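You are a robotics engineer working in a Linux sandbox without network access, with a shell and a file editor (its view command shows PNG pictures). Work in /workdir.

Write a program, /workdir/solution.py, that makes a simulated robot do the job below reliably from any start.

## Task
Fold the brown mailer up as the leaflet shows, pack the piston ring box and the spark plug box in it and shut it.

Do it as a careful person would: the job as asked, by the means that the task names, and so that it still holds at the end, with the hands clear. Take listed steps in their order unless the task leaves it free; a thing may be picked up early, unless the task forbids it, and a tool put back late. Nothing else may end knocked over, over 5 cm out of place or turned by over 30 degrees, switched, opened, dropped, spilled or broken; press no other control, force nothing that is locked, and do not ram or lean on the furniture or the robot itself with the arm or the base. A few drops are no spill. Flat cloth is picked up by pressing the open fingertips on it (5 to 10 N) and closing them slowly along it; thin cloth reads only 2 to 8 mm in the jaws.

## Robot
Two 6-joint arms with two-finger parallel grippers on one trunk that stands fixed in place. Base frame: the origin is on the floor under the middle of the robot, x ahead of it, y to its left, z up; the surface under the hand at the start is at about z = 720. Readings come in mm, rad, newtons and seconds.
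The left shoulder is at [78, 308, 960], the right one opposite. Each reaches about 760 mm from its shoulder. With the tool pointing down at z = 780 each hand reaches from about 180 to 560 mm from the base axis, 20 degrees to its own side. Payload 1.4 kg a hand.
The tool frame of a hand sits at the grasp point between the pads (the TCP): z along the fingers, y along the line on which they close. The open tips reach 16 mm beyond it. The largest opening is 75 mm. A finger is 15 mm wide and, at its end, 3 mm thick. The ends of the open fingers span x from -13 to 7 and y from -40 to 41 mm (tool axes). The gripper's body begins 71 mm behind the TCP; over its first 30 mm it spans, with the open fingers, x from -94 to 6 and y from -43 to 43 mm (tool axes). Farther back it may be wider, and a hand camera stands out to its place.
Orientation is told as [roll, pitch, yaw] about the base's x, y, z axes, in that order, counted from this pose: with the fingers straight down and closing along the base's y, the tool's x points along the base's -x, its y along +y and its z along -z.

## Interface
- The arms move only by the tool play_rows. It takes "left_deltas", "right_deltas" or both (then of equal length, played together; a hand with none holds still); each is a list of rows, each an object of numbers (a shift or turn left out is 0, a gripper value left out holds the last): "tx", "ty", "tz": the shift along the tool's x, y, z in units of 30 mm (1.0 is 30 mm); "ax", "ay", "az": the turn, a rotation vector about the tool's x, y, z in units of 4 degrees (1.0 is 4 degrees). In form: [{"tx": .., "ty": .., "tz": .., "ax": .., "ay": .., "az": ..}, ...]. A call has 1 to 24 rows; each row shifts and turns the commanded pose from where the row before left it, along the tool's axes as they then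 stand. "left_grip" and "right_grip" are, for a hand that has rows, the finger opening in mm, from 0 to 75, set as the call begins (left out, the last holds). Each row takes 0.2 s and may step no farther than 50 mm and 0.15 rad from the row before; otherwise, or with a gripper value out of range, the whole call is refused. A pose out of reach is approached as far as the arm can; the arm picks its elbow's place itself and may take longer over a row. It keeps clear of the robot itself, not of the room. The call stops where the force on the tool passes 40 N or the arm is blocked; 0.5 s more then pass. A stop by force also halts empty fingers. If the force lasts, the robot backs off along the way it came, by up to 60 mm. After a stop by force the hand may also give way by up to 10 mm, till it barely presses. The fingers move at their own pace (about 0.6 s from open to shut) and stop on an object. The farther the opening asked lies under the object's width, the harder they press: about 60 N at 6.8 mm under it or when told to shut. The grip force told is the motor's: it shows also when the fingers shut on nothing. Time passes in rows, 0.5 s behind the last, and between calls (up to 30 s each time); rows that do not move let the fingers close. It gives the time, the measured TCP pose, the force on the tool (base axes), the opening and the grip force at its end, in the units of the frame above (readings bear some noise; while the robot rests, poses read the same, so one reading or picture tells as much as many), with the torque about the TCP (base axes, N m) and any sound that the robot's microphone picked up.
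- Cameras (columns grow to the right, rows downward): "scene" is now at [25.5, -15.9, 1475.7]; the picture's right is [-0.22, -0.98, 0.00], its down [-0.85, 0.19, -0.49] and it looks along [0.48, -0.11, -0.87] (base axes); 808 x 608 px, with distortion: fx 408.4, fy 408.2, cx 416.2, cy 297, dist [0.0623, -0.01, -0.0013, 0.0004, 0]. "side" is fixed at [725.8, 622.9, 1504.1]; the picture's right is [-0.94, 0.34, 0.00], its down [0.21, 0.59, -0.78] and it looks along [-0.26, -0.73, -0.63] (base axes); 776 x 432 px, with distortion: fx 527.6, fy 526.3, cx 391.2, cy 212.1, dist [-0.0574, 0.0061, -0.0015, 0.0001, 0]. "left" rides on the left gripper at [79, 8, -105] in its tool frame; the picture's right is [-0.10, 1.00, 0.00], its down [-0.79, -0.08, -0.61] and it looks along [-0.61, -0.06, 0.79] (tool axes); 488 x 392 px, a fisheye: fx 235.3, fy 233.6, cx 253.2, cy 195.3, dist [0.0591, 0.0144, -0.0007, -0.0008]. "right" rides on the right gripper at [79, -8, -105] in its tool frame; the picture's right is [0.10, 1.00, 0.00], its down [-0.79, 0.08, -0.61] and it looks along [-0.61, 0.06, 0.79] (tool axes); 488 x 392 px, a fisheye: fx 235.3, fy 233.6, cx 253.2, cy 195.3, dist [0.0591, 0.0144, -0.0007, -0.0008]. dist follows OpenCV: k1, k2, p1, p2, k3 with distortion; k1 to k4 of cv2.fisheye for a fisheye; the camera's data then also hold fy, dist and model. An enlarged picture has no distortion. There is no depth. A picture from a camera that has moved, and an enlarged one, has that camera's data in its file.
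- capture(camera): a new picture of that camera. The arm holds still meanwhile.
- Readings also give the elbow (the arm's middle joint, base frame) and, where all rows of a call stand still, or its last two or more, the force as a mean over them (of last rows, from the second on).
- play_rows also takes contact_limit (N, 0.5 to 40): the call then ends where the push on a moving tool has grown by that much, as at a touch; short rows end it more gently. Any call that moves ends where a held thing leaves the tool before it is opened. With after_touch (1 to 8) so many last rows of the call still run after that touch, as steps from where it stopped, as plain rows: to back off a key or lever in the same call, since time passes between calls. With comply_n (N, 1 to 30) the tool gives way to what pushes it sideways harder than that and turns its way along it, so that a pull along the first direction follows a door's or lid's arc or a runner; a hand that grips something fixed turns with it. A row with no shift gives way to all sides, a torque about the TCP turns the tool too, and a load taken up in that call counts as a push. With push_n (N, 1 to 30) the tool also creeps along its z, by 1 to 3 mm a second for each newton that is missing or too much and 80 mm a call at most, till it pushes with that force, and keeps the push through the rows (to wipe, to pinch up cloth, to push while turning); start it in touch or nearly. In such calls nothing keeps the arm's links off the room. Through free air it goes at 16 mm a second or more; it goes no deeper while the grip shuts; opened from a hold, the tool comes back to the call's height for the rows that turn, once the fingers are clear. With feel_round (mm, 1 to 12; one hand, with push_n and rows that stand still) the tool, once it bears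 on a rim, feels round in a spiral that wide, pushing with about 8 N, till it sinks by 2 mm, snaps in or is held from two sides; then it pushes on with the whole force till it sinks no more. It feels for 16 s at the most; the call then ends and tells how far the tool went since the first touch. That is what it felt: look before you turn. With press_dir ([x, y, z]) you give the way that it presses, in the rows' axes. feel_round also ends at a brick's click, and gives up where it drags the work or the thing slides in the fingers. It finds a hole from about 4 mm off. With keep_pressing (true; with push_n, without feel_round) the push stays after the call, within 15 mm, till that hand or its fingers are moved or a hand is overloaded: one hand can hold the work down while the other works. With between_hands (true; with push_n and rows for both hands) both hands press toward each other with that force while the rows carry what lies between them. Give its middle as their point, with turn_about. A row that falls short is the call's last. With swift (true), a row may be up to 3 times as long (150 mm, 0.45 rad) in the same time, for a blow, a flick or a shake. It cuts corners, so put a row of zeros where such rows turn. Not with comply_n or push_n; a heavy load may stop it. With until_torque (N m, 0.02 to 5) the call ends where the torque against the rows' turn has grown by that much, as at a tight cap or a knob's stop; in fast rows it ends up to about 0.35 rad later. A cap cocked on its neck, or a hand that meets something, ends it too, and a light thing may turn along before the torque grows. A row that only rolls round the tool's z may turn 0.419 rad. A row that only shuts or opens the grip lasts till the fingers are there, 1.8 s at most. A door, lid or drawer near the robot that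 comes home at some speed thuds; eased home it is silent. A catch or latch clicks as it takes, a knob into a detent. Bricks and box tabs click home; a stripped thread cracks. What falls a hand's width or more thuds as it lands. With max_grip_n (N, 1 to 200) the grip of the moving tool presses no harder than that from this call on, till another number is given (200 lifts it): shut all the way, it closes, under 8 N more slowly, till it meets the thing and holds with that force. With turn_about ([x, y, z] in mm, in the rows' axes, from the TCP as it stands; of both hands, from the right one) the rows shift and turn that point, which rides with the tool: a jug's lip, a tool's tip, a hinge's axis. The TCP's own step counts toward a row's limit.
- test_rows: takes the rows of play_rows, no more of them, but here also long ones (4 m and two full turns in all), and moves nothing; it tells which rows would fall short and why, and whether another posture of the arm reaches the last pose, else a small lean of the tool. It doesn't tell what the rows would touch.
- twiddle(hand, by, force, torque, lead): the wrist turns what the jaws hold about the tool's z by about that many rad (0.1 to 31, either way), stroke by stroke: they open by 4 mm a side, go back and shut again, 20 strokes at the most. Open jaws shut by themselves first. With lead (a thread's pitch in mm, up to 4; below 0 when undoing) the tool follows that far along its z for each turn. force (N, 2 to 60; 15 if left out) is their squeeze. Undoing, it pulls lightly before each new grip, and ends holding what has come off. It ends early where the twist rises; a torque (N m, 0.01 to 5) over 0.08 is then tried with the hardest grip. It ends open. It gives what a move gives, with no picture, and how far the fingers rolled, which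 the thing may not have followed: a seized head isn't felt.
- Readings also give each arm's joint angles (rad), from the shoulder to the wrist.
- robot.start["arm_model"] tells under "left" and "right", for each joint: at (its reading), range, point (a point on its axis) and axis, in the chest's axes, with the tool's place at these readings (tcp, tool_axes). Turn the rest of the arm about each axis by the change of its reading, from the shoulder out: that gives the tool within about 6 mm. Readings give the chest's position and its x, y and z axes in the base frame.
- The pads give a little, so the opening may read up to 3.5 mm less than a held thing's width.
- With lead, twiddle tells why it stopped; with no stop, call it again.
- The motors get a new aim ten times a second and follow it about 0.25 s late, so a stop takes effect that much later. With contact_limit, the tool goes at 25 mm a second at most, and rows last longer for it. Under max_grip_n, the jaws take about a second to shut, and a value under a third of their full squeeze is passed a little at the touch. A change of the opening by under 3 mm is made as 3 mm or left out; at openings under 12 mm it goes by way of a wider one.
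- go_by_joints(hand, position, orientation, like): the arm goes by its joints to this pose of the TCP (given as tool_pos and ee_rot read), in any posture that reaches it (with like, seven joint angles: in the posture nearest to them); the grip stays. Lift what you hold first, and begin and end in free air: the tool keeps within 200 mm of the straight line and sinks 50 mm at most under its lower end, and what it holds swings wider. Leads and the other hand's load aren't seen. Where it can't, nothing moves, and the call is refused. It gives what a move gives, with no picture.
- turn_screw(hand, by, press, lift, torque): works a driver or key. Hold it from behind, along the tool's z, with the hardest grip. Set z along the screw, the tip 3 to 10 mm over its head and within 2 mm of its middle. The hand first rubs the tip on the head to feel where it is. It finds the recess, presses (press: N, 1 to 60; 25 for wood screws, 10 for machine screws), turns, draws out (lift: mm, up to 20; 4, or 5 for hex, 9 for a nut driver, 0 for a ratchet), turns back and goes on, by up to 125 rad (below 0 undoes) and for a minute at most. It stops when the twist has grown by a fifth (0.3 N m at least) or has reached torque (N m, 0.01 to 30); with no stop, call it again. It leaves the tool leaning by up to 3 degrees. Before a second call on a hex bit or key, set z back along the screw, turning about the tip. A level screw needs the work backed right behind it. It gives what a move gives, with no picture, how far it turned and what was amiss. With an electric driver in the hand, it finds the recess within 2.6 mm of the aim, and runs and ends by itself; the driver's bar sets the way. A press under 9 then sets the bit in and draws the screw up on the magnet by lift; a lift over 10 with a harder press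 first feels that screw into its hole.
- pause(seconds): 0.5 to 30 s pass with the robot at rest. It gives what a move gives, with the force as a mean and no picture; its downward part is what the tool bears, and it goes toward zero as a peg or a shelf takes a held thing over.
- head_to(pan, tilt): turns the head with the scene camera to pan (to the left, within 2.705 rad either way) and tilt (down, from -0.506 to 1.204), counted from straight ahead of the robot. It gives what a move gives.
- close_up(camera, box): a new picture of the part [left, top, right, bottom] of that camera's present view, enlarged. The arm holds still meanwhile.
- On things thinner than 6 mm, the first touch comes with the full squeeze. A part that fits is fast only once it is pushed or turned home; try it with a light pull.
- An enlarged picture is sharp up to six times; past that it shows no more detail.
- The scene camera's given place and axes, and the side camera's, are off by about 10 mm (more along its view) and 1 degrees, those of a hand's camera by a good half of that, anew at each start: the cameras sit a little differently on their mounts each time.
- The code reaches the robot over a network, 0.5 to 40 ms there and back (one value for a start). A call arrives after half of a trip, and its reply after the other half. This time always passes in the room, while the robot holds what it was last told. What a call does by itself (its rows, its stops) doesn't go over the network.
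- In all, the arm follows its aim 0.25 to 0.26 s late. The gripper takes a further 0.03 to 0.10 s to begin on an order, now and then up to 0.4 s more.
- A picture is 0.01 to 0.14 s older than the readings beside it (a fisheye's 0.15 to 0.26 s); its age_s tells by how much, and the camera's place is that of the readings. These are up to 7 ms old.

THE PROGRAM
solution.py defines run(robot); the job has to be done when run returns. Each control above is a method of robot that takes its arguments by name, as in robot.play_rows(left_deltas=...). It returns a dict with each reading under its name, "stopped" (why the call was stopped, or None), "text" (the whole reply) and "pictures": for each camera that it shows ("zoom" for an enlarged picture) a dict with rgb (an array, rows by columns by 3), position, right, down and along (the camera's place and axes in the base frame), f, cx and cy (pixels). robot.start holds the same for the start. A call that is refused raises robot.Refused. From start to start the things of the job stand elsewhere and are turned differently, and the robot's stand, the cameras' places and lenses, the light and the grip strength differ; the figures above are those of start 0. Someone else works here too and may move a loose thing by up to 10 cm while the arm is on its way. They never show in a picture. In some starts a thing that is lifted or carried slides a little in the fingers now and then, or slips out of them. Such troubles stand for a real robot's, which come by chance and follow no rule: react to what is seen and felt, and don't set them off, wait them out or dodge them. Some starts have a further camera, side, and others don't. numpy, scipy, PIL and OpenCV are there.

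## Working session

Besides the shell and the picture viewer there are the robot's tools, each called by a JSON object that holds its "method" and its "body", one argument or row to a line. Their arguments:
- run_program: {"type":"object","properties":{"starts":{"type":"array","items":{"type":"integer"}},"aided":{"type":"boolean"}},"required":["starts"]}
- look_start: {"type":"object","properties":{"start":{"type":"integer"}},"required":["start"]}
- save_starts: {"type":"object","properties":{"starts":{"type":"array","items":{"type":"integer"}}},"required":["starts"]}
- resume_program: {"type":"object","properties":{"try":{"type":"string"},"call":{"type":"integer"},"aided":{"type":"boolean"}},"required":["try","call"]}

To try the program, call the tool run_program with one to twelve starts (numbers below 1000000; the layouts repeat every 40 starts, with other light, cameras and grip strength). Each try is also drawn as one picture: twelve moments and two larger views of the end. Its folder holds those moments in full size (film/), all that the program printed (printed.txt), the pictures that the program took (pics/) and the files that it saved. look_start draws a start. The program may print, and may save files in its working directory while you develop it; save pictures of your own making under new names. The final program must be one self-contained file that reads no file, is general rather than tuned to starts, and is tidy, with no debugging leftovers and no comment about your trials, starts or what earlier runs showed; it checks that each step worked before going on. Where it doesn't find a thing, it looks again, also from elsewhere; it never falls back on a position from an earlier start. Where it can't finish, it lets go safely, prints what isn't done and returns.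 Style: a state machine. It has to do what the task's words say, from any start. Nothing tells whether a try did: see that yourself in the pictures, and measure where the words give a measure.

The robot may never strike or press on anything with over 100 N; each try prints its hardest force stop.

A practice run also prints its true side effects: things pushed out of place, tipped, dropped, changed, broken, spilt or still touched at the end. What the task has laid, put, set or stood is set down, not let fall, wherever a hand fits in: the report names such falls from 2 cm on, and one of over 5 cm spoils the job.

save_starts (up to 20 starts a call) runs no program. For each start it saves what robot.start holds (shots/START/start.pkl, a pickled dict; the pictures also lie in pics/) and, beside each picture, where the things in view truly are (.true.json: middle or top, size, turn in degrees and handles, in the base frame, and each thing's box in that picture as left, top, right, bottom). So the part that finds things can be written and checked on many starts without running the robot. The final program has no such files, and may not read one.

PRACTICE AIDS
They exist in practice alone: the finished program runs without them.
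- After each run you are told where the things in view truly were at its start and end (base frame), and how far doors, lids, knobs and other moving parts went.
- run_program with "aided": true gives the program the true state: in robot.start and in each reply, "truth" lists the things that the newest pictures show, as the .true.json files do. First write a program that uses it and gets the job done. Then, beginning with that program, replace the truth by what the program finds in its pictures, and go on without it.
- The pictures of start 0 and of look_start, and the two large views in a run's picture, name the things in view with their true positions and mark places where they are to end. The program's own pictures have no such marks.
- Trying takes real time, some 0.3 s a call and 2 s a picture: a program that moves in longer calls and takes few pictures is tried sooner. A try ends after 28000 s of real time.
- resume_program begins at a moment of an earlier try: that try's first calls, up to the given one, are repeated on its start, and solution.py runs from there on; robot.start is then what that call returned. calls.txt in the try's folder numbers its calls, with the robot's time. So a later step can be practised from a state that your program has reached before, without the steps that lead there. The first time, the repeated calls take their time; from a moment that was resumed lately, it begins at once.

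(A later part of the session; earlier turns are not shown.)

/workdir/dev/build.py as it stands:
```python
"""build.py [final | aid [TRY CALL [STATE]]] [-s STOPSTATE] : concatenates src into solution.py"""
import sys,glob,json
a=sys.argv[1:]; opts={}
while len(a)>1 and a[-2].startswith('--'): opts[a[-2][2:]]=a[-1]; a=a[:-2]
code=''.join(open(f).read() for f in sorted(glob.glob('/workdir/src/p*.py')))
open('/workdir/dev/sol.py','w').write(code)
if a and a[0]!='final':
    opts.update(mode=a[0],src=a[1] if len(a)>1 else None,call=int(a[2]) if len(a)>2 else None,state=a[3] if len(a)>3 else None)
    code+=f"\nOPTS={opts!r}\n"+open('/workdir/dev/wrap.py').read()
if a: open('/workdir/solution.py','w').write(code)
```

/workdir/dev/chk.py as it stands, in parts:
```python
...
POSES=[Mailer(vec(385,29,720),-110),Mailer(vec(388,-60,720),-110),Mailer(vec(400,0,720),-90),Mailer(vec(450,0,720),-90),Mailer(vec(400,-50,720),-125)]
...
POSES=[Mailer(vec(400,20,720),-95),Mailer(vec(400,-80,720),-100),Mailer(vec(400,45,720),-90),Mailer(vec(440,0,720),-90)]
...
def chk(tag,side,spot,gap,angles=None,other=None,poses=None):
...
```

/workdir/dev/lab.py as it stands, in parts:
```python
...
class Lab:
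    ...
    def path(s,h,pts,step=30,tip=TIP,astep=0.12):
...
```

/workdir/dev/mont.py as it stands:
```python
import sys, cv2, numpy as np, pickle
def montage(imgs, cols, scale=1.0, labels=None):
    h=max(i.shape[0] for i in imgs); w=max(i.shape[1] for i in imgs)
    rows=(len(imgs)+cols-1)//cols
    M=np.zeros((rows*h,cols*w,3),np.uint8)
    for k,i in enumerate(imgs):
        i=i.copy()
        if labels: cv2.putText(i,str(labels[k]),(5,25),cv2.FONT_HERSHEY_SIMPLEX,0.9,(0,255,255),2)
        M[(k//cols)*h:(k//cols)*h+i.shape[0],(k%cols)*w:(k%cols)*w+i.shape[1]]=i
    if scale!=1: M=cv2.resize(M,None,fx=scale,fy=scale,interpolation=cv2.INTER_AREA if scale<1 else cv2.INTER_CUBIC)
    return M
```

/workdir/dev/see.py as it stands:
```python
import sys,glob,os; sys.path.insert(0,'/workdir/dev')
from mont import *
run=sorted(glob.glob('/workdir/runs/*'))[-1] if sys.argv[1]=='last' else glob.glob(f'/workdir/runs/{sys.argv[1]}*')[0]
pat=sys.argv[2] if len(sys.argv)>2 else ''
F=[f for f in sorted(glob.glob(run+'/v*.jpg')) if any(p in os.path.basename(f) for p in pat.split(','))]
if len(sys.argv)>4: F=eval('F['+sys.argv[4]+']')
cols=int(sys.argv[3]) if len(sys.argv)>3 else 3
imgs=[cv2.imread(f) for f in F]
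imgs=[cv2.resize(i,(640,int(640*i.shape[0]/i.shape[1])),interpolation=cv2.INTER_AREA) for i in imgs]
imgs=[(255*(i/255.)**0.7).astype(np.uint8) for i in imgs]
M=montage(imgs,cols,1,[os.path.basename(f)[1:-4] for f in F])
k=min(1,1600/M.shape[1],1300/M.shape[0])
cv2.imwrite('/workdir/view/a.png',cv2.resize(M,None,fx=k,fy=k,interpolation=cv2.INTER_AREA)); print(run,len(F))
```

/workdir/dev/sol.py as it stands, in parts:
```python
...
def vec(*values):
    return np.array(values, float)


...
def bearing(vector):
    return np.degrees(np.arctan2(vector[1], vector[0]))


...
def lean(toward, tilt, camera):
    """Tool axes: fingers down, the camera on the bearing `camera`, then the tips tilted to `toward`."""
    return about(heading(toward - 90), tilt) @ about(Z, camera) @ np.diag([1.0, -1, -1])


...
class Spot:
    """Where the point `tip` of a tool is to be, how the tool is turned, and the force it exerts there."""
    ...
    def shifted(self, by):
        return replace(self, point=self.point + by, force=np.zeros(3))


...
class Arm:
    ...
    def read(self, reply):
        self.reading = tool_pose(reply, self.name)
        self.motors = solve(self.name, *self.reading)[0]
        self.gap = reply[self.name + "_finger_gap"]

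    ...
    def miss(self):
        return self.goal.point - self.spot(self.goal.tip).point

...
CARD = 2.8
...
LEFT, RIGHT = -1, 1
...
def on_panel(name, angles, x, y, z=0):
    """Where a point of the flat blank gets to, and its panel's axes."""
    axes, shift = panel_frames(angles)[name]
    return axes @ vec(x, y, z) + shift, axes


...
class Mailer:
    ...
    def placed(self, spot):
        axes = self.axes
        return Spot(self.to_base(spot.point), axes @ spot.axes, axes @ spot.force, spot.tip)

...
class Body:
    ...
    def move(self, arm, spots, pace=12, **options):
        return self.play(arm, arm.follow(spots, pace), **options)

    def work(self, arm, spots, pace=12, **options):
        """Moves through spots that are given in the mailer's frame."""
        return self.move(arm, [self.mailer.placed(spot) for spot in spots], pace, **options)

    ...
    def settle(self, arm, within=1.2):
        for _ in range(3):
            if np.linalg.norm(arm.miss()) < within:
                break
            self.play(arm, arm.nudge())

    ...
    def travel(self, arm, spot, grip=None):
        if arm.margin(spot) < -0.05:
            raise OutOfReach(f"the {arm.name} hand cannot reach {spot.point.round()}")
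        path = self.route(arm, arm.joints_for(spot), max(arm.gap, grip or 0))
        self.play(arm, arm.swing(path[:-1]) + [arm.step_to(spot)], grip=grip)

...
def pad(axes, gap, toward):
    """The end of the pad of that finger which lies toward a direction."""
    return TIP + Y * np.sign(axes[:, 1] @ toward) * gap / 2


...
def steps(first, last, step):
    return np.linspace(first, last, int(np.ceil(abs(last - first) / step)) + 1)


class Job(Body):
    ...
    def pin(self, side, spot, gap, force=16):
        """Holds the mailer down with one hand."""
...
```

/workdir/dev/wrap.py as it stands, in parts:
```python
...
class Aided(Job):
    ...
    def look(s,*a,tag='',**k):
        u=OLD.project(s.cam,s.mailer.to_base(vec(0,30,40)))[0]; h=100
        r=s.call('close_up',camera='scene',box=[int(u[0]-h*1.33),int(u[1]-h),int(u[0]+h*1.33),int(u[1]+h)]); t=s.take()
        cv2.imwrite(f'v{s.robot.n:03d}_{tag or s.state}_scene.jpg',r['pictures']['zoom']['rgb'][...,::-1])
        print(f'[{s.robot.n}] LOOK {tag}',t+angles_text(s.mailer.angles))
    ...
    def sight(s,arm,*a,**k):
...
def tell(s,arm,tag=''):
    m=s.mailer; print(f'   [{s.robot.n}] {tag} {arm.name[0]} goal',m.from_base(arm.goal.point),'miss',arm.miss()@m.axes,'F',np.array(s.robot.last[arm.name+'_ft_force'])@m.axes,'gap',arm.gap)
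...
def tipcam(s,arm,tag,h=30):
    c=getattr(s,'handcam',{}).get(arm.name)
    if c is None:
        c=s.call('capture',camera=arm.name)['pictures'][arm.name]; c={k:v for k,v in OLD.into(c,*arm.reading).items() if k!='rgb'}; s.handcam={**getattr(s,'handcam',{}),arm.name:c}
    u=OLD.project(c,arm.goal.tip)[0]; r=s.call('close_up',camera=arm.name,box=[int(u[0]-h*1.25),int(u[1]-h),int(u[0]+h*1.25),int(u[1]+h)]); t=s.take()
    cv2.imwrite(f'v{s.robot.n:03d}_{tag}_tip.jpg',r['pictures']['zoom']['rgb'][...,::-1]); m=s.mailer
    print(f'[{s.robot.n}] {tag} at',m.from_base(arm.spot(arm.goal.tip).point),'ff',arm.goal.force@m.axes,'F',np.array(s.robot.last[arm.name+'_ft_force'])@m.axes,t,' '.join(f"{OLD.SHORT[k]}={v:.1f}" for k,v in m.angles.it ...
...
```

{"method": "resume_program", "body": {
  "try": "029_start5",
  "call": 113,
  "aided": true
}}

```text
start 5: the program crashed; ended at 230 s after 29 calls; force stops 1, the hardest at 40 N; side effects: spares mailer is still touched; spares mailer back is still touched; picture: runs/036_start5/film.png
truly, at the start (base frame, mm): brown mailer middle [341.0, -71.0, 721.0], turned -121.0 degrees; piston ring box middle [530.0, 145.0, 728.0], turned -90.0 degrees; brown mailer inside top [344.0, -73.0, 723.0], turned -121.0 degrees; spark plug box middle [362.0, 154.0, 730.0], turned 167.0 degrees; brown mailer right back ear middle [353.0, -201.0, 721.0], turned to 0.0 degrees (shut 90.0, open 0.0); brown mailer right lid wing middle [426.0, -236.0, 721.0], turned to 0.0 degrees (shut 90.0, open 0.0); brown mailer back wall middle [409.0, -113.0, 721.0], turned to -0.0 degrees (shut 90.0, open 0.0); brown mailer lid middle [476.0, -154.0, 721.0], turned to -0.0 degrees (shut 90.0, open 0.0); brown mailer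 right outer wall middle [280.0, -170.0, 721.0], turned to -0.0 degrees (shut 90.0, open 0.0); brown mailer right wall top middle [263.0, -198.0, 721.0], turned to -0.0 degrees (shut 90.0, open 0.0); brown mailer right inner wall middle [247.0, -225.0, 721.0], turned to -0.0 degrees (shut 90.0, open 0.0); brown mailer tuck flap middle [540.0, -193.0, 721.0], turned to -0.0 degrees (shut 90.0, open 0.0); lapping stick middle [350.0, -370.0, 729.0], turned -127.0 degrees; brown mailer left inner wall middle [435.0, 83.0, 721.0], turned to -0.0 degrees (shut 90.0, open 0.0); brown mailer left lid wing middle [526.0, -72.0, 721.0], turned to 0.0 degrees (shut 90.0, open 0.0); brown mailer left back ear middle [462.0, -23.0, 721.0], turned to 0.0 degrees (shut 90.0, open 0.0)
truly, at the end (base frame, mm): brown mailer middle [406.0, 22.0, 721.0], turned -100.0 degrees; piston ring box middle [600.0, 366.0, 728.0], turned 7.0 degrees; brown mailer inside top [410.0, 21.0, 723.0], turned -100.0 degrees; spark plug box middle [595.0, 208.0, 730.0], turned 167.0 degrees; brown mailer front wall middle [327.0, 35.0, 722.0], turned to 0.0 degrees (shut 90.0, open 0.0); brown mailer back wall middle [485.0, 8.0, 721.0], turned to -0.0 degrees (shut 90.0, open 0.0); brown mailer left front ear middle [346.0, 138.0, 722.0], turned to 0.3 degrees (shut 90.0, open 0.0); brown mailer right back ear middle [466.0, -94.0, 722.0], turned to 0.1 degrees (shut 90.0, open 0.0); brown mailer right outer wall middle [386.0, -92.0, 722.0], turned to 0.1 degrees (shut 90.0, open 0.0); brown mailer right wall top middle [381.0, -125.0, 722.0], turned to 0.0 degrees (shut 90.0, open 0.0); brown mailer left outer wall middle [425.0, 136.0, 722.0], turned to 0.1 degrees (shut 90.0, open 0.0); brown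 mailer lid middle [562.0, -5.0, 722.0], turned to 0.0 degrees (shut 90.0, open 0.0); brown mailer right lid wing middle [546.0, -99.0, 722.0], turned to 0.0 degrees (shut 90.0, open 0.0); brown mailer right front ear middle [311.0, -68.0, 722.0], turned to 0.4 degrees (shut 90.0, open 0.0); brown mailer left wall top middle [430.0, 168.0, 722.0], turned to -0.1 degrees (shut 90.0, open 0.0); brown mailer left back ear middle [501.0, 112.0, 722.0], turned to 0.1 degrees (shut 90.0, open 0.0)
truly, parts that move: brown mailer right back ear turns from 90 (shut) to 0 (open) degrees: 0 at the start, 0 to 0.1 on the way, 0.1 at the end; brown mailer right lid wing turns from 90 (shut) to 0 (open) degrees: 0 at the start, 0 to 0 on the way, 0 at the end; brown mailer back wall turns from 90 (shut) to 0 (open) degrees: -0 at the start, -0 to -0 on the way, -0 at the end; brown mailer lid turns from 90 (shut) to 0 (open) degrees: -0 at the start, -0 to -0 on the way, 0 at the end; brown mailer right outer wall turns from 90 (shut) to 0 (open) degrees: -0 at the start, -0 to 0.1 on the way, 0.1 at the end; brown mailer right wall top turns from 90 (shut) to 0 (open) degrees: -0 at the start, -0 to -0 on the way, 0 at the end; brown mailer right inner wall turns from 90 (shut) to 0 (open) degrees: -0 at the start, -0 to -0 on the way, 0 at the end; brown mailer tuck flap turns from 90 (shut) to 0 (open) degrees: -0 at the start, -0 to -0 on the way, -0 at the end
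== [113] exp
[116] SIGHT r corr [-0.6  3.   3.9] inl 100 / 119
   [118] pin r goal [28.  36.   2.8] miss [ 3.2 -7.3 -2.6] F [-1.6  1.2 29.9] gap 74.8
tilt 6 push 11
[120] SIGHT l corr [ 2.9 -4.7 -4.7] inl 168 / 209
[129] t6p11a4 at [ -43.8 -116.7    2.9] ff [-0.4 11.  -0.2] F [ -1.  -10.4  -1.7] box 404,22,0 -99 t0 |  F=6.4
[131] t6p11a8 at [-38.3 -75.5  10.7] ff [-0.  11.1 -0.3] F [ 0.4 -5.6 -4.5] box 405,22,0 -99 t0 |  
[133] LOOK  box 405,22,0 -99 t0 | 
tilt 35 push 8
[135] SIGHT l corr [ 3.1  0.2 -1.1] inl 254 / 330
   [142] STOP stopped in row 4 (left hand): the force on the tool passed its limit at 40 N (the readings are from after the stop); the commanded pose is now the measured one
Traceback (most recent call last):
  File "solution.py", line 993, in run
    try: job.run()
         ~~~~~~~^^
  File "solution.py", line 582, in run
    self.state = self.step()
                 ~~~~~~~~~^^
  File "solution.py", line 991, in logged
    print(f'== [{tap.n}]',s.state); return step(s)
                                           ~~~~^^^
  File "solution.py", line 585, in step
    return getattr(self, self.state)()
           ~~~~~~~~~~~~~~~~~~~~~~~~~^^
  File "<string>", line 14, in exp
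  File "solution.py", line 473, in work
    return self.move(arm, [self.mailer.placed(spot) for spot in spots], pace, **options)
           ~~~~~~~~~^^^^^^^^^^^^^^^^^^^^^^^^^^^^^^^^^^^^^^^^^^^^^^^^^^^^^^^^^^^^^^^^^^^^
  File "solution.py", line 469, in move
    return self.play(arm, arm.follow(spots, pace), **options)
           ~~~~~~~~~^^^^^^^^^^^^^^^^^^^^^^^^^^^^^^^^^^^^^^^^^
  File "solution.py", line 466, in play
    return self.play_together({arm: commands}, **options)
           ~~~~~~~~~~~~~~~~~~^^^^^^^^^^^^^^^^^^^^^^^^^^^^
  File "solution.py", line 461, in play_together
    raise Setback(reply["stopped"] or "a row fell short")
<run_path>.Setback: stopped in row 4 (left hand): the force on the tool passed its limit at 40 N (the readings are from after the stop); the commanded pose is now the measured one
```

```bash
cd /workdir; tail -22 runs/036_start5/log.txt | cut -c1-175; python3 dev/see.py last tip 2
```

```text
[114] l n11 goal [-215.  -20.  150.] ff [0. 0. 0.] miss [ 1.  -2.3  0.2] rot [-0.5 -0.2 -0.1] F [-0.5 -2.7  0.2] g 0.0 | lead [ 0.4  1.  -0.8 -0.7  0.5  1. ] lack [ 0.1 -0.   
[115] r n21 goal [45.9 37.6 20.2] ff [0. 0. 0.] miss [ 1.  -5.   0.1] rot [-0.5 -0.4 -0.1] F [-0.6  0.2 -1.2] g 74.8 | lead [ 0.4  1.  -0.8 -0.7 -0.5 -1. ] lack [ 0.3 -0.6  0.
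[117] r n2 goal [28.  36.   9.8] ff [0. 0. 0.] miss [-0.4 -1.   0.8] rot [-0.2 -0.2 -0.1] F [ 1.  -1.8  0.3] g 74.8 | lead [ 0.4  1.  -0.8 -0.7  0.5  1. ] lack [ 0.2 -0.2  0. 
[118] r n11 goal [28.  36.   2.8] ff [  0.   0. -30.] miss [ 3.2 -7.3 -2.6] rot [-0.6 -0.4  0.2] F [-1.6  1.2 29.9] g 74.8 | lead [ 0.4  1.  -0.8 -0.7  0.5  1. ] lack [ 0.2 -0
[119] l n19 goal [ -42.  -113.9   30. ] ff [0. 0. 0.] miss [0.6 0.4 1.8] rot [-0.1 -0.3  0.4] F [-0.6  0.3  2. ] g 50.5 | lead [ 0.4  1.   0.8 -0.7  0.5 -1. ] lack [-0.2 -0.2 
[121] l n2 goal [ -42.  -113.9    7. ] ff [0. 0. 0.] miss [1.6 1.  2.8] rot [-0.2 -0.5  0.8] F [ 0.9 -0.7  1.1] g 50.5 | lead [ 0.4  1.   0.8 -0.7  0.5 -1. ] lack [-0.3 -0.3 -
[122] l n1 goal [ -42.  -113.9    7. ] ff [0. 0. 0.] miss [0.1 0.9 1.6] rot [ 0.2 -0.  -0.2] F [-0.3 -0.3 -1.7] g 50.5 | lead [-0.4 -1.  -0.8  0.7 -0.5  1. ] lack [ 0.  -0.3  
[123] l n1 goal [ -42.  -113.9    7. ] ff [0. 0. 0.] miss [-1.7 -0.8 -2. ] rot [-0.   0.3  0.1] F [-1.9 -1.6  0.5] g 50.5 | lead [-0.4 -1.3 -0.8  0.7 -0.5 -1. ] lack [-0.   0.
[124] l n1 goal [ -42.  -113.9    7. ] ff [0. 0. 0.] miss [ 0.2 -0.2  0.9] rot [-0.2  0.1  0.1] F [-0.9  0.6  1.4] g 50.5 | lead [-0.4  1.   0.8 -0.7  0.5 -1. ] lack [ 0.   0.
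[125] l n4 goal [ -42.  -113.9    0. ] ff [ 0.  0. -5.] miss [ 1.6  1.1 -1.9] rot [ 0.1 -0.   0.1] F [-0.1 -0.7 10.1] g 50.4 | lead [-0.4  1.   0.8 -0.7  0.5 -1. ] lack [ 0.1 
[126] l n12 goal [ -42.  -109.4    0. ] ff [ 0. 11. -1.] miss [ 5.2 -0.9  1.2] rot [-0.1 -1.   0.1] F [ -2.  -10.2  -0.5] g 51.4 | lead [-0.4  1.  -0.8  0.7  0.2 -1. ] lack [ 
[127] l n4 goal [ -42.  -109.3    4.5] ff [ 0.  11.  -0.2] miss [ 6.6 -0.2  1.6] rot [ 0.3 -1.2  0.4] F [ -1.3 -10.3  -1.7] g 51.5 | lead [-0.4 -1.  -0.8  0.7  0.2 -1. ] lack 
[130] l n9 goal [ -42.  -108.8    8.6] ff [-0.  11.1 -0.3] miss [ -3.5 -34.3  -2.1] rot [-6.9 -0.5  2.8] F [ 0.4 -5.6 -4.5] g 49.8 | lead [-0.4 -1.  -0.8  0.7 -0.5 -1. ] lack 
[132] l n4 goal [ -42. -125.   45.] ff [0. 0. 0.] miss [2.9 2.1 0.6] rot [-0.3 -0.6 -0.1] F [ 1.4  1.3 -0.1] g 50.5 | lead [ 0.4 -1.   0.8  0.7  0.5  1. ] lack [-0.2  0.3 -0.8
[134] l n9 goal [ -42.  -113.9   30. ] ff [0. 0. 0.] miss [ 1.   0.5 -0.1] rot [-0.   0.3  0. ] F [0.6 0.8 0.1] g 50.5 | lead [ 0.4 -1.   0.8 -0.7  0.5  1. ] lack [ 0.2  0.3 -
[136] l n2 goal [ -42.  -113.9    7. ] ff [0. 0. 0.] miss [2.6 2.  1.2] rot [-0.2 -0.2 -0.3] F [ 0.2 -1.1  1.4] g 50.5 | lead [ 0.4  1.   0.8 -0.7  0.5  1. ] lack [-0.2 -0.1 -
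[137] l n1 goal [ -42.  -113.9    7. ] ff [0. 0. 0.] miss [ 0.  -0.1  1.7] rot [-0.1 -0.2 -0. ] F [-0.2 -0.6 -0.3] g 50.5 | lead [-0.4  1.  -0.8  0.7 -0.5 -1. ] lack [-0.1 -0.
[138] l n1 goal [ -42.  -113.9    7. ] ff [0. 0. 0.] miss [-1.2  0.1 -0.5] rot [0.3 0.  0.3] F [ 0.4  1.1 -1. ] g 50.5 | lead [-0.4 -1.  -0.8  1.  -0.7 -1. ] lack [ 0.   0.1  
[139] l n1 goal [ -42.  -113.9    7. ] ff [0. 0. 0.] miss [0.7 0.7 2.8] rot [ 0.1 -0.  -0.3] F [ 0.9 -1.   1.4] g 50.5 | lead [-0.4  1.   0.8 -0.7  0.5  1. ] lack [-0.  -0.6  
[140] l n4 goal [ -42.  -113.9    0. ] ff [ 0.  0. -5.] miss [ 1.8  0.9 -3.9] rot [-0.4 -0.3 -0.2] F [ 0.2 -4.9 14.2] g 50.1 | lead [-0.4  1.   0.5 -0.7  0.5  1. ] lack [-0.2 
[141] l n10 goal [ -42.  -109.4    0. ] ff [-0.  8. -1.] miss [ 0.7  2.2 -0.2] rot [ 0.2 -0.3  0.1] F [ -1.7 -12.4   7.9] g 51.1 | lead [-0.4  1.  -0.8 -0.3 -0.5 -1. ] lack [-
[142] l n4 goal [ -42.  -109.3    4.5] ff [-0.  8.  0.] miss [-0.5  1.9  2.9] rot [ 0.9 -0.1  0.4] F [-0.4  1.   1.2] g 50.5 | lead [-0.4 -1.  -0.7  0.7 -0.5 -1. ] lack [ 0.  
/workdir/runs/036_start5 2
```

View /workdir/view/a.png

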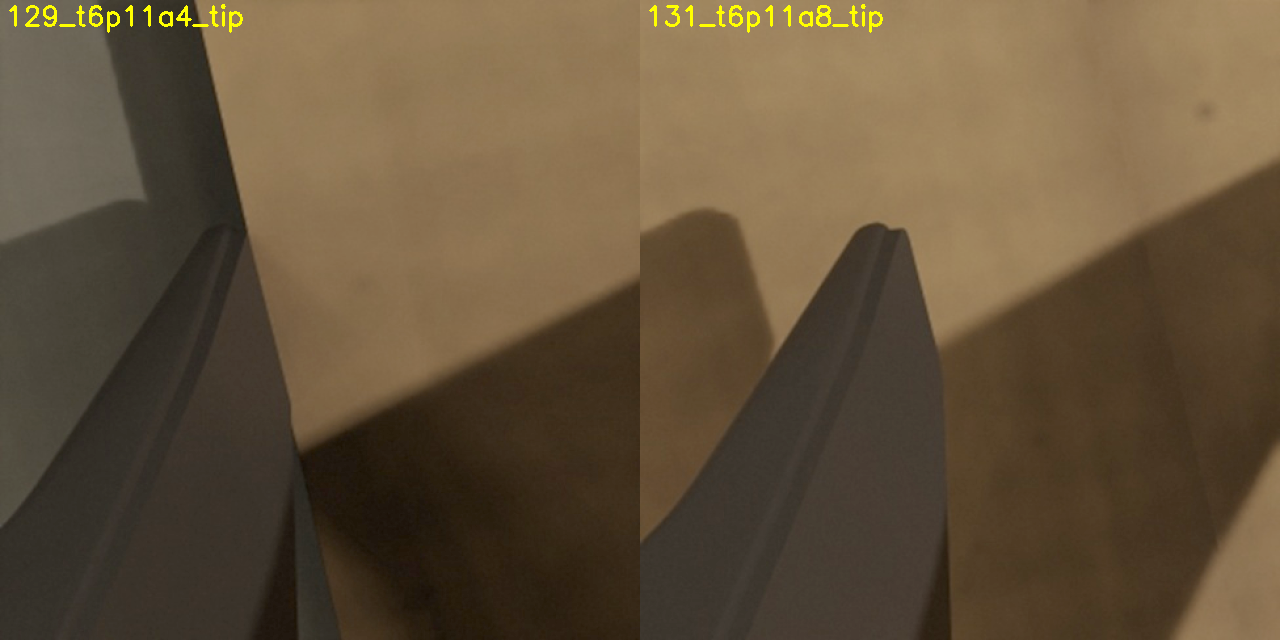

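```bash
cd /workdir; cat > dev/exp.py <<'EOF'
def trial(self,name,point,out,camera,tilt,push,lift,heights,hinge,gap=50):
    arm=self.arms[LEFT]; print(name,'tilt',tilt,'push',push)
    axes = lean(bearing(-out), tilt, camera); tip = pad(axes, gap, out); edge = vec(*point, 0)
    landing = Spot(edge + 4.5 * out, axes, tip=tip)
    self.travel(arm, self.mailer.placed(landing.shifted(30 * Z)), grip=gap); self.sight(arm)
    self.work(arm, [landing.shifted(7 * Z)]); self.settle(arm)
    self.work(arm, [replace(landing, force=-4 * Z)], pace=2.5)
    self.work(arm,[Spot(edge, axes, -down * Z - push * out, tip) for down in (4,2,1)],pace=2)
    for h in heights:
        a=np.arcsin(h/hinge); d=out*np.cos(a)+Z*np.sin(a); n=Z*np.cos(a)-out*np.sin(a)
        self.work(arm,[Spot(edge-out*hinge+d*hinge+0.4*Z, axes, min(lift,h/10*lift)*n - push * d, tip)],pace=2); self.tipcam(arm,f'{name[:9]}h{h}',h=22)
        if arm.miss()@self.mailer.axes@-out<-9: break
    self.work(arm,[Spot(edge+10*out+60*Z,axes,tip=tip)]); self.look()
def exp(self):
    self.pin(RIGHT, Spot(vec(28, 36, CARD), lean(185, 46, 5)), 75, force=22)
    trial(self,"left front ear",(-128.4,-76),-X,270,10,4.5,0.9,(5,9,13,18,24,30),46)
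    trial(self,"left inner wall",(-207.8,25),-X,270,10,4.5,0.6,(5,10,16,24,34,45),122)
    return 'done'
Job.exp=exp
EOF
python3 dev/build.py aid 029 113 exp
```

```text
(no output)
```

{"method": "resume_program", "body": {
  "try": "029_start5",
  "call": 113,
  "aided": true
}}

```text
start 5: the program ran to its end; ended at 234 s after 46 calls; force stops 0; side effects: spares mailer is still touched; spares mailer back is still touched; picture: runs/037_start5/film.png
truly, at the start (base frame, mm): brown mailer middle [341.0, -71.0, 721.0], turned -121.0 degrees; piston ring box middle [530.0, 145.0, 728.0], turned -90.0 degrees; brown mailer inside top [344.0, -73.0, 723.0], turned -121.0 degrees; spark plug box middle [362.0, 154.0, 730.0], turned 167.0 degrees; brown mailer right back ear middle [353.0, -201.0, 721.0], turned to 0.0 degrees (shut 90.0, open 0.0); brown mailer right lid wing middle [426.0, -236.0, 721.0], turned to 0.0 degrees (shut 90.0, open 0.0); brown mailer back wall middle [409.0, -113.0, 721.0], turned to -0.0 degrees (shut 90.0, open 0.0); brown mailer lid middle [476.0, -154.0, 721.0], turned to -0.0 degrees (shut 90.0, open 0.0); brown mailer right outer wall middle [280.0, -170.0, 721.0], turned to -0.0 degrees (shut 90.0, open 0.0); brown mailer right wall top middle [263.0, -198.0, 721.0], turned to -0.0 degrees (shut 90.0, open 0.0); brown mailer right inner wall middle [247.0, -225.0, 721.0], turned to -0.0 degrees (shut 90.0, open 0.0); brown mailer tuck flap middle [540.0, -193.0, 721.0], turned to -0.0 degrees (shut 90.0, open 0.0); lapping stick middle [350.0, -370.0, 729.0], turned -127.0 degrees; brown mailer left inner wall middle [435.0, 83.0, 721.0], turned to -0.0 degrees (shut 90.0, open 0.0); brown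 mailer left lid wing middle [526.0, -72.0, 721.0], turned to 0.0 degrees (shut 90.0, open 0.0); brown mailer left back ear middle [462.0, -23.0, 721.0], turned to 0.0 degrees (shut 90.0, open 0.0)
truly, at the end (base frame, mm): brown mailer middle [398.0, 22.0, 721.0], turned -97.0 degrees; piston ring box middle [600.0, 366.0, 728.0], turned 7.0 degrees; brown mailer inside top [402.0, 21.0, 723.0], turned -97.0 degrees; spark plug box middle [595.0, 208.0, 730.0], turned 167.0 degrees; brown mailer back wall middle [478.0, 12.0, 721.0], turned to -0.0 degrees (shut 90.0, open 0.0); brown mailer right back ear middle [464.0, -91.0, 722.0], turned to 0.1 degrees (shut 90.0, open 0.0); brown mailer left inner wall middle [419.0, 201.0, 723.0], turned to 0.2 degrees (shut 90.0, open 0.0); brown mailer right outer wall middle [385.0, -93.0, 722.0], turned to 0.0 degrees (shut 90.0, open 0.0); brown mailer left wall top middle [415.0, 169.0, 722.0], turned to 0.0 degrees (shut 90.0, open 0.0); brown mailer right wall top middle [381.0, -126.0, 722.0], turned to -0.0 degrees (shut 90.0, open 0.0); brown mailer left outer wall middle [412.0, 136.0, 722.0], turned to 0.5 degrees (shut 90.0, open 0.0); brown mailer lid middle [555.0, 3.0, 721.0], turned to 0.0 degrees (shut 90.0, open 0.0); brown mailer front wall middle [319.0, 31.0, 721.0], turned to 0.0 degrees (shut 90.0, open 0.0); brown mailer right lid wing middle [544.0, -92.0, 722.0], turned to 0.0 degrees (shut 90.0, open 0.0); brown mailer left back ear middle [488.0, 116.0, 722.0], turned to 0.0 degrees (shut 90.0, open 0.0); brown mailer right front ear middle [308.0, -73.0, 722.0], turned to 0.1 degrees (shut 90.0, open 0.0)
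truly, parts that move: brown mailer right back ear turns from 90 (shut) to 0 (open) degrees: 0 at the start, 0 to 0.1 on the way, 0.1 at the end; brown mailer right lid wing turns from 90 (shut) to 0 (open) degrees: 0 at the start, 0 to 0 on the way, 0 at the end; brown mailer back wall turns from 90 (shut) to 0 (open) degrees: -0 at the start, -0 to -0 on the way, -0 at the end; brown mailer lid turns from 90 (shut) to 0 (open) degrees: -0 at the start, -0 to -0 on the way, 0 at the end; brown mailer right outer wall turns from 90 (shut) to 0 (open) degrees: -0 at the start, -0 to -0 on the way, 0 at the end; brown mailer right wall top turns from 90 (shut) to 0 (open) degrees: -0 at the start, -0 to -0 on the way, -0 at the end; brown mailer right inner wall turns from 90 (shut) to 0 (open) degrees: -0 at the start, -0 to -0 on the way, 0 at the end; brown mailer tuck flap turns from 90 (shut) to 0 (open) degrees: -0 at the start, -0 to -0 on the way, -0 at the end
== [113] exp
[116] SIGHT r corr [-1.6  3.7  4.7] inl 102 / 120
   [118] pin r goal [28.  36.   2.8] miss [ 2.5 -8.9 -6.1] F [-0.7 -1.1 23.2] gap 74.8
left front ear tilt 10 push 4.5
[120] SIGHT l corr [-0.1 -1.9 -3.9] inl 187 / 276
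[127] left fronh5 at [-128.2  -74.7    4.9] ff [ 4.5  0.  -0. ] F [-4.2 -0.4 -1. ] box 398,22,0 -97 t0 |  lfe=9.6
[129] left fronh9 at [-127.2  -74.8    9.2] ff [ 4.6  0.  -0.1] F [-4.7 -0.3 -1.3] box 398,22,0 -97 t0 |  lfe=14.9
[131] left fronh13 at [-125.8  -74.9   13.5] ff [ 4.6 -0.  -0.4] F [-4.6 -0.7 -0.5] box 398,22,0 -97 t0 |  lfe=20.9
[133] left fronh18 at [-124.1  -75.    17.6] ff [ 4.5  0.  -0.9] F [-4.3 -0.6  0.1] box 398,22,0 -97 t0 |  lfe=26.6
[135] left fronh24 at [-120.3  -75.    23.8] ff [ 4.3 -0.  -1.6] F [-3.8 -0.8 -0.5] box 398,22,0 -97 t0 |  lfe=35.7
[137] left fronh30 at [-114.6  -74.7   30.6] ff [ 4.  -0.  -2.3] F [-2.9 -1.8  0.7] box 398,22,0 -97 t0 |  lfe=47.1
[139] LOOK  box 398,22,0 -97 t0 | lfe=19
left inner wall tilt 10 push 4.5
[141] SIGHT l corr [-3.9  0.4  4.4] inl 204 / 261
[147] left inneh5 at [-208.1   29.5    4.5] ff [4.5 0.  0.1] F [-5.1  2.8 -0.8] box 398,22,0 -97 t0 |  lfe=19.0 lo=2.1 lt=0.7
[149] left inneh10 at [-208.    29.2   11.4] ff [4.5 0.  0.2] F [-4.5 -0.1 -0.7] box 398,22,0 -97 t0 |  lfe=19.0 lo=3.4 lt=2.8 li=2.5
[151] left inneh16 at [-207.2   29.1   15.9] ff [ 4.5 -0.   0. ] F [-4.2 -0.3 -0.5] box 398,22,0 -97 t0 |  lfe=19.0 lo=4.1 lt=4.2 li=3.8
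[153] left inneh24 at [-205.5   29.2   24.6] ff [ 4.5 -0.  -0.3] F [-4.4 -0.6 -0.8] box 398,22,0 -97 t0 |  lfe=19.0 lo=6.1 lt=6.6 li=6.1
[155] left inneh34 at [-203.1   29.4   33.2] ff [ 4.5  0.  -0.7] F [-3.1 -0.2 -0.3] box 398,22,0 -97 t0 |  lfe=19.0 lo=8.3 lt=8.8 li=8.2
[157] left inneh45 at [-198.    29.4   43.4] ff [ 4.4  0.  -1.1] F [-3.9 -0.3  0.1] box 398,22,0 -97 t0 |  lfe=19.0 lo=10.3 lt=12.5 li=11.7
[159] LOOK  box 398,22,0 -97 t0 | lfe=19
```

```bash
cd /workdir/dev; cat ld.py; cat > /tmp/t.py <<'EOF'
import sys; sys.path.insert(0,'/workdir/dev')
from chk import *
for px in (-42,-20,20):
  for pin in ((28,36),(10,40),(0,45)):
    ax=lean(90,8,180); tip=pad(ax,50,-Y)
    chk(f'{px} {pin}',LEFT,Spot(vec(px,-109.4,0),ax,10*Y,tip),50,other=(Spot(vec(*pin,3),lean(185,46,5),-30*Z),75),poses=POSES[:1])
EOF
python3 /tmp/t.py
```

```text
import sys,glob; sys.path.insert(0,'/workdir/dev')
OPTS={}
exec(open('/workdir/dev/sol.py').read()); exec(open('/workdir/dev/wrap.py').read().replace('def run(','def run_('))
def rundir(r): return sorted(glob.glob('/workdir/runs/*'))[-1] if r=='last' else glob.glob(f'/workdir/runs/{r}*')[0]
def data(r):
    with open(rundir(r)+'/data.pkl','rb') as f:
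        while True:
            try: d=pickle.load(f)
            except EOFError: return
            d['pic']['rgb']=cv2.imdecode(d['pic']['rgb'],1); d['job']=thaw(d['job']); yield d
-42 (28, 36)    1.06(r) t 126 o  22  43 || F:7 floor:16 lfe:37 z 77
-42 (10, 40)    1.06(r) t 126 o  22  30 || F:7 floor:16 lfe:37 z 77
-42 (0, 45)     1.06(r) t 126 o  26  23 || F:7 floor:16 lfe:37 z 77
-20 (28, 36)    1.11(r) t 124 o  17  21 || F:7 floor:16 lfe:58 z 77
-20 (10, 40)    1.11(r) t 124 o  24  10 || F:7 floor:16 lfe:58 z 77
-20 (0, 45)     1.11(r) t 124 o  27   3 || F:7 floor:16 lfe:58 z 77
20 (28, 36)     0.90(r) t 121 o  17 -17 || F:7 floor:16 rfe:44 z 77
20 (10, 40)     0.90(r) t 121 o  21 -30 || F:7 floor:16 rfe:44 z 77
20 (0, 45)      0.90(r) t 121 o  22 -37 || F:7 floor:16 rfe:44 z 77
```

```bash
cd /workdir; python3 - <<'EOF'
s=open('dev/exp.py').read()
s=s[:s.index('def exp(self)')]+'''def exp(self):
    self.pin(RIGHT, Spot(vec(0, 45, CARD), lean(185, 46, 5)), 75, force=30)
    trial(self,"front wall",(-30,-109.4),-Y,180,8,9,2.3,(5,8,11,15,20,26,34),59)
    trial(self,"left front ear",(-128.4,-76),-X,270,10,2.0,0.9,(5,9,13,18,24),46)
    return 'done'
Job.exp=exp
'''
open('dev/exp.py','w').write(s)
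EOF
python3 dev/build.py aid 029 113 exp
```

```text
(no output)
```

{"method": "resume_program", "body": {
  "try": "029_start5",
  "call": 113,
  "aided": true
}}

```text
start 5: the program ran to its end; ended at 245 s after 50 calls; force stops 0; side effects: spares mailer is still touched; spares mailer back is still touched; picture: runs/038_start5/film.png
truly, at the start (base frame, mm): brown mailer middle [341.0, -71.0, 721.0], turned -121.0 degrees; piston ring box middle [530.0, 145.0, 728.0], turned -90.0 degrees; brown mailer inside top [344.0, -73.0, 723.0], turned -121.0 degrees; spark plug box middle [362.0, 154.0, 730.0], turned 167.0 degrees; brown mailer right back ear middle [353.0, -201.0, 721.0], turned to 0.0 degrees (shut 90.0, open 0.0); brown mailer right lid wing middle [426.0, -236.0, 721.0], turned to 0.0 degrees (shut 90.0, open 0.0); brown mailer back wall middle [409.0, -113.0, 721.0], turned to -0.0 degrees (shut 90.0, open 0.0); brown mailer lid middle [476.0, -154.0, 721.0], turned to -0.0 degrees (shut 90.0, open 0.0); brown mailer right outer wall middle [280.0, -170.0, 721.0], turned to -0.0 degrees (shut 90.0, open 0.0); brown mailer right wall top middle [263.0, -198.0, 721.0], turned to -0.0 degrees (shut 90.0, open 0.0); brown mailer right inner wall middle [247.0, -225.0, 721.0], turned to -0.0 degrees (shut 90.0, open 0.0); brown mailer tuck flap middle [540.0, -193.0, 721.0], turned to -0.0 degrees (shut 90.0, open 0.0); lapping stick middle [350.0, -370.0, 729.0], turned -127.0 degrees; brown mailer left inner wall middle [435.0, 83.0, 721.0], turned to -0.0 degrees (shut 90.0, open 0.0); brown mailer left lid wing middle [526.0, -72.0, 721.0], turned to 0.0 degrees (shut 90.0, open 0.0); brown mailer left back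 ear middle [462.0, -23.0, 721.0], turned to 0.0 degrees (shut 90.0, open 0.0)
truly, at the end (base frame, mm): brown mailer middle [398.0, 22.0, 721.0], turned -97.0 degrees; piston ring box middle [600.0, 366.0, 728.0], turned 7.0 degrees; brown mailer inside top [402.0, 21.0, 723.0], turned -97.0 degrees; spark plug box middle [595.0, 208.0, 730.0], turned 167.0 degrees; brown mailer back wall middle [478.0, 12.0, 721.0], turned to -0.0 degrees (shut 90.0, open 0.0); brown mailer left front ear middle [333.0, 134.0, 730.0], turned to 12.9 degrees (shut 90.0, open 0.0); brown mailer right back ear middle [464.0, -91.0, 722.0], turned to 0.1 degrees (shut 90.0, open 0.0); brown mailer lid middle [556.0, 3.0, 721.0], turned to 0.0 degrees (shut 90.0, open 0.0); brown mailer left outer wall middle [412.0, 136.0, 722.0], turned to 0.0 degrees (shut 90.0, open 0.0); brown mailer left wall top middle [416.0, 169.0, 722.0], turned to -0.1 degrees (shut 90.0, open 0.0); brown mailer right outer wall middle [385.0, -93.0, 722.0], turned to 0.0 degrees (shut 90.0, open 0.0); brown mailer left back ear middle [489.0, 116.0, 722.0], turned to 0.0 degrees (shut 90.0, open 0.0); brown mailer left inner wall middle [419.0, 201.0, 721.0], turned to 0.1 degrees (shut 90.0, open 0.0); brown mailer right lid wing middle [544.0, -92.0, 722.0], turned to 0.0 degrees (shut 90.0, open 0.0); brown mailer front wall middle [319.0, 31.0, 725.0], turned to 7.0 degrees (shut 90.0, open 0.0); brown mailer right wall top middle [381.0, -126.0, 722.0], turned to -0.0 degrees (shut 90.0, open 0.0)
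truly, parts that move: brown mailer right back ear turns from 90 (shut) to 0 (open) degrees: 0 at the start, 0 to 0.1 on the way, 0.1 at the end; brown mailer right lid wing turns from 90 (shut) to 0 (open) degrees: 0 at the start, 0 to 0 on the way, 0 at the end; brown mailer back wall turns from 90 (shut) to 0 (open) degrees: -0 at the start, -0 to -0 on the way, -0 at the end; brown mailer lid turns from 90 (shut) to 0 (open) degrees: -0 at the start, -0 to -0 on the way, 0 at the end; brown mailer right outer wall turns from 90 (shut) to 0 (open) degrees: -0 at the start, -0 to -0 on the way, 0 at the end; brown mailer right wall top turns from 90 (shut) to 0 (open) degrees: -0 at the start, -0 to -0 on the way, -0 at the end; brown mailer right inner wall turns from 90 (shut) to 0 (open) degrees: -0 at the start, -0 to -0 on the way, 0 at the end; brown mailer tuck flap turns from 90 (shut) to 0 (open) degrees: -0 at the start, -0 to -0 on the way, -0 at the end
== [113] exp
[116] SIGHT r corr [-1.5  4.1  5.2] inl 65 / 96
   [118] pin r goal [ 0.  45.   2.8] miss [ 3.4 -5.8 -3.4] F [-1.   1.5 31.7] gap 74.8
front wall tilt 8 push 9
[121] SIGHT l corr [ 3.7 -4.6 -4.4] inl 159 / 184
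[130] front walh5 at [ -34.5 -114.8    3.4] ff [-0.   9.1  0.4] F [ 0.8 -9.  -1.7] box 398,22,0 -97 t0 |  F=6.4
[132] front walh8 at [ -34.6 -114.2    7. ] ff [-0.   9.2  0.6] F [ -0.5 -10.5  -2.7] box 398,22,0 -97 t0 |  F=10.3
[134] front walh11 at [ -34.6 -113.6    9.1] ff [0.  9.3 0.6] F [-1.2 -9.8 -2.7] box 398,22,0 -97 t0 |  F=12.5
[136] front walh15 at [ -34.6 -113.1   11.8] ff [ 0.   9.3 -0.1] F [ 0.1 -9.6 -3.9] box 398,22,0 -97 t0 |  F=15.2
[138] front walh20 at [ -34.8 -111.8   16.4] ff [ 0.   9.2 -0.9] F [ -0.1 -11.   -1.7] box 398,22,0 -97 t0 |  F=19.8
[140] front walh26 at [ -34.8 -109.5   20.7] ff [ 0.   9.1 -1.9] F [-1.3 -9.9 -0.9] box 398,22,0 -97 t0 |  F=24.5
[142] front walh34 at [-20.1 -65.   36.4] ff [-0.   8.7 -3.3] F [ 0.1 -2.7 -3. ] box 398,22,0 -97 t0 |  F=7.0
[144] LOOK  box 398,22,0 -97 t0 | F=7
left front ear tilt 10 push 2.0
[147] SIGHT l corr [-5.2  1.9  1. ] inl 202 / 338
[153] left fronh5 at [-127.5  -72.1    6. ] ff [ 2.  -0.   0.2] F [-2.6  0.5 -1.3] box 398,22,0 -97 t0 |  F=7.0 lfe=10.0
[155] left fronh9 at [-127.2  -71.9    9.5] ff [ 2.1 -0.   0.4] F [-2.8  1.2 -2. ] box 398,22,0 -97 t0 |  F=7.0 lfe=14.6
[157] left fronh13 at [-125.9  -71.4   12.7] ff [ 2.2 -0.   0.3] F [-3.5  0.5 -1.9] box 398,22,0 -97 t0 |  F=7.0 lfe=19.0
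[159] left fronh18 at [-124.4  -71.1   17.9] ff [2.2 0.  0. ] F [-1.8  0.9 -1.2] box 398,22,0 -97 t0 |  F=7.0 lfe=26.4
[161] left fronh24 at [-120.4  -70.    24.7] ff [ 2.2 -0.  -0.3] F [-2.   0.7 -0.2] box 398,22,0 -97 t0 |  F=7.0 lfe=36.3
[163] LOOK  box 398,22,0 -97 t0 | F=7 lfe=13
```

```bash
cd /workdir
python3 - <<'EOF'
s=open('dev/exp.py').read()
s=s[:s.index('def exp(self)')]+'''def exp(self):
    self.pin(RIGHT, Spot(vec(-5, 45, CARD), lean(185, 46, 5)), 75, force=26)
    r=self.arms[RIGHT]; self.move(r,[replace(r.goal,force=self.mailer.axes@vec(0,-6,-26))])
    arm,name,point,out,camera,push=self.arms[LEFT], "front wall", (-30, -109.4), -Y, 180, 13
    axes = lean(bearing(-out), 8, camera); tip = pad(axes, 50, out); edge = vec(*point, 0)
    landing = Spot(edge + 4.5 * out, axes, tip=tip)
    self.travel(arm, self.mailer.placed(landing.shifted(30 * Z)), grip=50); self.sight(arm)
    self.work(arm, [landing.shifted(7 * Z)]); self.settle(arm)
    self.work(arm, [replace(landing, force=-4 * Z)], pace=2.5)
    self.work(arm,[Spot(edge, axes, -down * Z - push * out, tip) for down in (4,2,1)],pace=2); self.tell(arm,'pushed')
    path=[]
    for angle in steps(0,40,4):
        place, panel = on_panel(name, {**self.mailer.angles, name: angle}, *point)
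        path.append(Spot(place - Z, axes, panel @ (min(3,0.2*angle) * Z - push * out), tip))
    self.work(arm,path,pace=4.5); self.tipcam(arm,'lifted')
    self.work(arm,[replace(path[-1],force=path[-1].force/4),path[-1].shifted(20*out+10*Z)]); self.look()
    return 'done'
Job.exp=exp
'''
open('dev/exp.py','w').write(s)
EOF
python3 dev/build.py aid 029 113 exp
```

```text
(no output)
```

{"method": "resume_program", "body": {
  "try": "029_start5",
  "call": 113,
  "aided": true
}}

```text
start 5: the program crashed; ended at 204 s after 6 calls; force stops 0; side effects: spares mailer is still touched; spares mailer back is still touched; picture: runs/039_start5/film.png
truly, at the start (base frame, mm): brown mailer middle [341.0, -71.0, 721.0], turned -121.0 degrees; piston ring box middle [530.0, 145.0, 728.0], turned -90.0 degrees; brown mailer inside top [344.0, -73.0, 723.0], turned -121.0 degrees; spark plug box middle [362.0, 154.0, 730.0], turned 167.0 degrees; brown mailer right back ear middle [353.0, -201.0, 721.0], turned to 0.0 degrees (shut 90.0, open 0.0); brown mailer right lid wing middle [426.0, -236.0, 721.0], turned to 0.0 degrees (shut 90.0, open 0.0); brown mailer back wall middle [409.0, -113.0, 721.0], turned to -0.0 degrees (shut 90.0, open 0.0); brown mailer lid middle [476.0, -154.0, 721.0], turned to -0.0 degrees (shut 90.0, open 0.0); brown mailer right outer wall middle [280.0, -170.0, 721.0], turned to -0.0 degrees (shut 90.0, open 0.0); brown mailer right wall top middle [263.0, -198.0, 721.0], turned to -0.0 degrees (shut 90.0, open 0.0); brown mailer right inner wall middle [247.0, -225.0, 721.0], turned to -0.0 degrees (shut 90.0, open 0.0); brown mailer tuck flap middle [540.0, -193.0, 721.0], turned to -0.0 degrees (shut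 90.0, open 0.0); lapping stick middle [350.0, -370.0, 729.0], turned -127.0 degrees; brown mailer left inner wall middle [435.0, 83.0, 721.0], turned to -0.0 degrees (shut 90.0, open 0.0); brown mailer left lid wing middle [526.0, -72.0, 721.0], turned to 0.0 degrees (shut 90.0, open 0.0); brown mailer left back ear middle [462.0, -23.0, 721.0], turned to 0.0 degrees (shut 90.0, open 0.0)
truly, at the end (base frame, mm): brown mailer middle [398.0, 22.0, 721.0], turned -97.0 degrees; piston ring box middle [600.0, 366.0, 728.0], turned 7.0 degrees; brown mailer inside top [402.0, 21.0, 723.0], turned -97.0 degrees; spark plug box middle [595.0, 208.0, 730.0], turned 167.0 degrees; brown mailer back wall middle [478.0, 12.0, 722.0], turned to 0.0 degrees (shut 90.0, open 0.0); brown mailer right back ear middle [464.0, -91.0, 722.0], turned to 0.1 degrees (shut 90.0, open 0.0); brown mailer lid middle [555.0, 3.0, 722.0], turned to 0.0 degrees (shut 90.0, open 0.0); brown mailer left back ear middle [488.0, 116.0, 722.0], turned to 0.0 degrees (shut 90.0, open 0.0); brown mailer right outer wall middle [384.0, -93.0, 722.0], turned to 0.0 degrees (shut 90.0, open 0.0); brown mailer front wall middle [319.0, 31.0, 722.0], turned to 0.0 degrees (shut 90.0, open 0.0); brown mailer left outer wall middle [412.0, 136.0, 722.0], turned to 0.0 degrees (shut 90.0, open 0.0); brown mailer right lid wing middle [544.0, -92.0, 722.0], turned to 0.0 degrees (shut 90.0, open 0.0); brown mailer right wall top middle [381.0, -126.0, 722.0], turned to -0.0 degrees (shut 90.0, open 0.0); brown mailer left lid wing middle [567.0, 98.0, 722.0], turned to 0.0 degrees (shut 90.0, open 0.0); brown mailer right front ear middle [308.0, -73.0, 722.0], turned to 0.1 degrees (shut 90.0, open 0.0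); brown mailer left wall top middle [415.0, 169.0, 722.0], turned to -0.1 degrees (shut 90.0, open 0.0)
truly, parts that move: brown mailer right back ear turns from 90 (shut) to 0 (open) degrees: 0 at the start, 0 to 0.1 on the way, 0.1 at the end; brown mailer right lid wing turns from 90 (shut) to 0 (open) degrees: 0 at the start, 0 to 0 on the way, 0 at the end; brown mailer back wall turns from 90 (shut) to 0 (open) degrees: -0 at the start, -0 to -0 on the way, 0 at the end; brown mailer lid turns from 90 (shut) to 0 (open) degrees: -0 at the start, -0 to -0 on the way, 0 at the end; brown mailer right outer wall turns from 90 (shut) to 0 (open) degrees: -0 at the start, -0 to -0 on the way, 0 at the end; brown mailer right wall top turns from 90 (shut) to 0 (open) degrees: -0 at the start, -0 to -0 on the way, -0 at the end; brown mailer right inner wall turns from 90 (shut) to 0 (open) degrees: -0 at the start, -0 to -0 on the way, 0 at the end; brown mailer tuck flap turns from 90 (shut) to 0 (open) degrees: -0 at the start, -0 to -0 on the way, -0 at the end
== [113] exp
[116] SIGHT r corr [0. 0. 0.] inl 28 / 68
   [118] pin r goal [-5.  45.   2.8] miss [-2.3 -1.3  2.5] F [-0.6  0.1 26.6] gap 74.8
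   [119] STOP stopped in row 2 (right hand): the arm was blocked (hand on something outside); the commanded pose is now the measured one
Traceback (most recent call last):
  File "solution.py", line 993, in run
    try: job.run()
         ~~~~~~~^^
  File "solution.py", line 582, in run
    self.state = self.step()
                 ~~~~~~~~~^^
  File "solution.py", line 991, in logged
    print(f'== [{tap.n}]',s.state); return step(s)
                                           ~~~~^^^
  File "solution.py", line 585, in step
    return getattr(self, self.state)()
           ~~~~~~~~~~~~~~~~~~~~~~~~~^^
  File "<string>", line 16, in exp
  File "solution.py", line 469, in move
    return self.play(arm, arm.follow(spots, pace), **options)
           ~~~~~~~~~^^^^^^^^^^^^^^^^^^^^^^^^^^^^^^^^^^^^^^^^^
  File "solution.py", line 466, in play
    return self.play_together({arm: commands}, **options)
           ~~~~~~~~~~~~~~~~~~^^^^^^^^^^^^^^^^^^^^^^^^^^^^
  File "solution.py", line 461, in play_together
    raise Setback(reply["stopped"] or "a row fell short")
<run_path>.Setback: stopped in row 2 (right hand): the arm was blocked (hand on something outside); the commanded pose is now the measured one
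```

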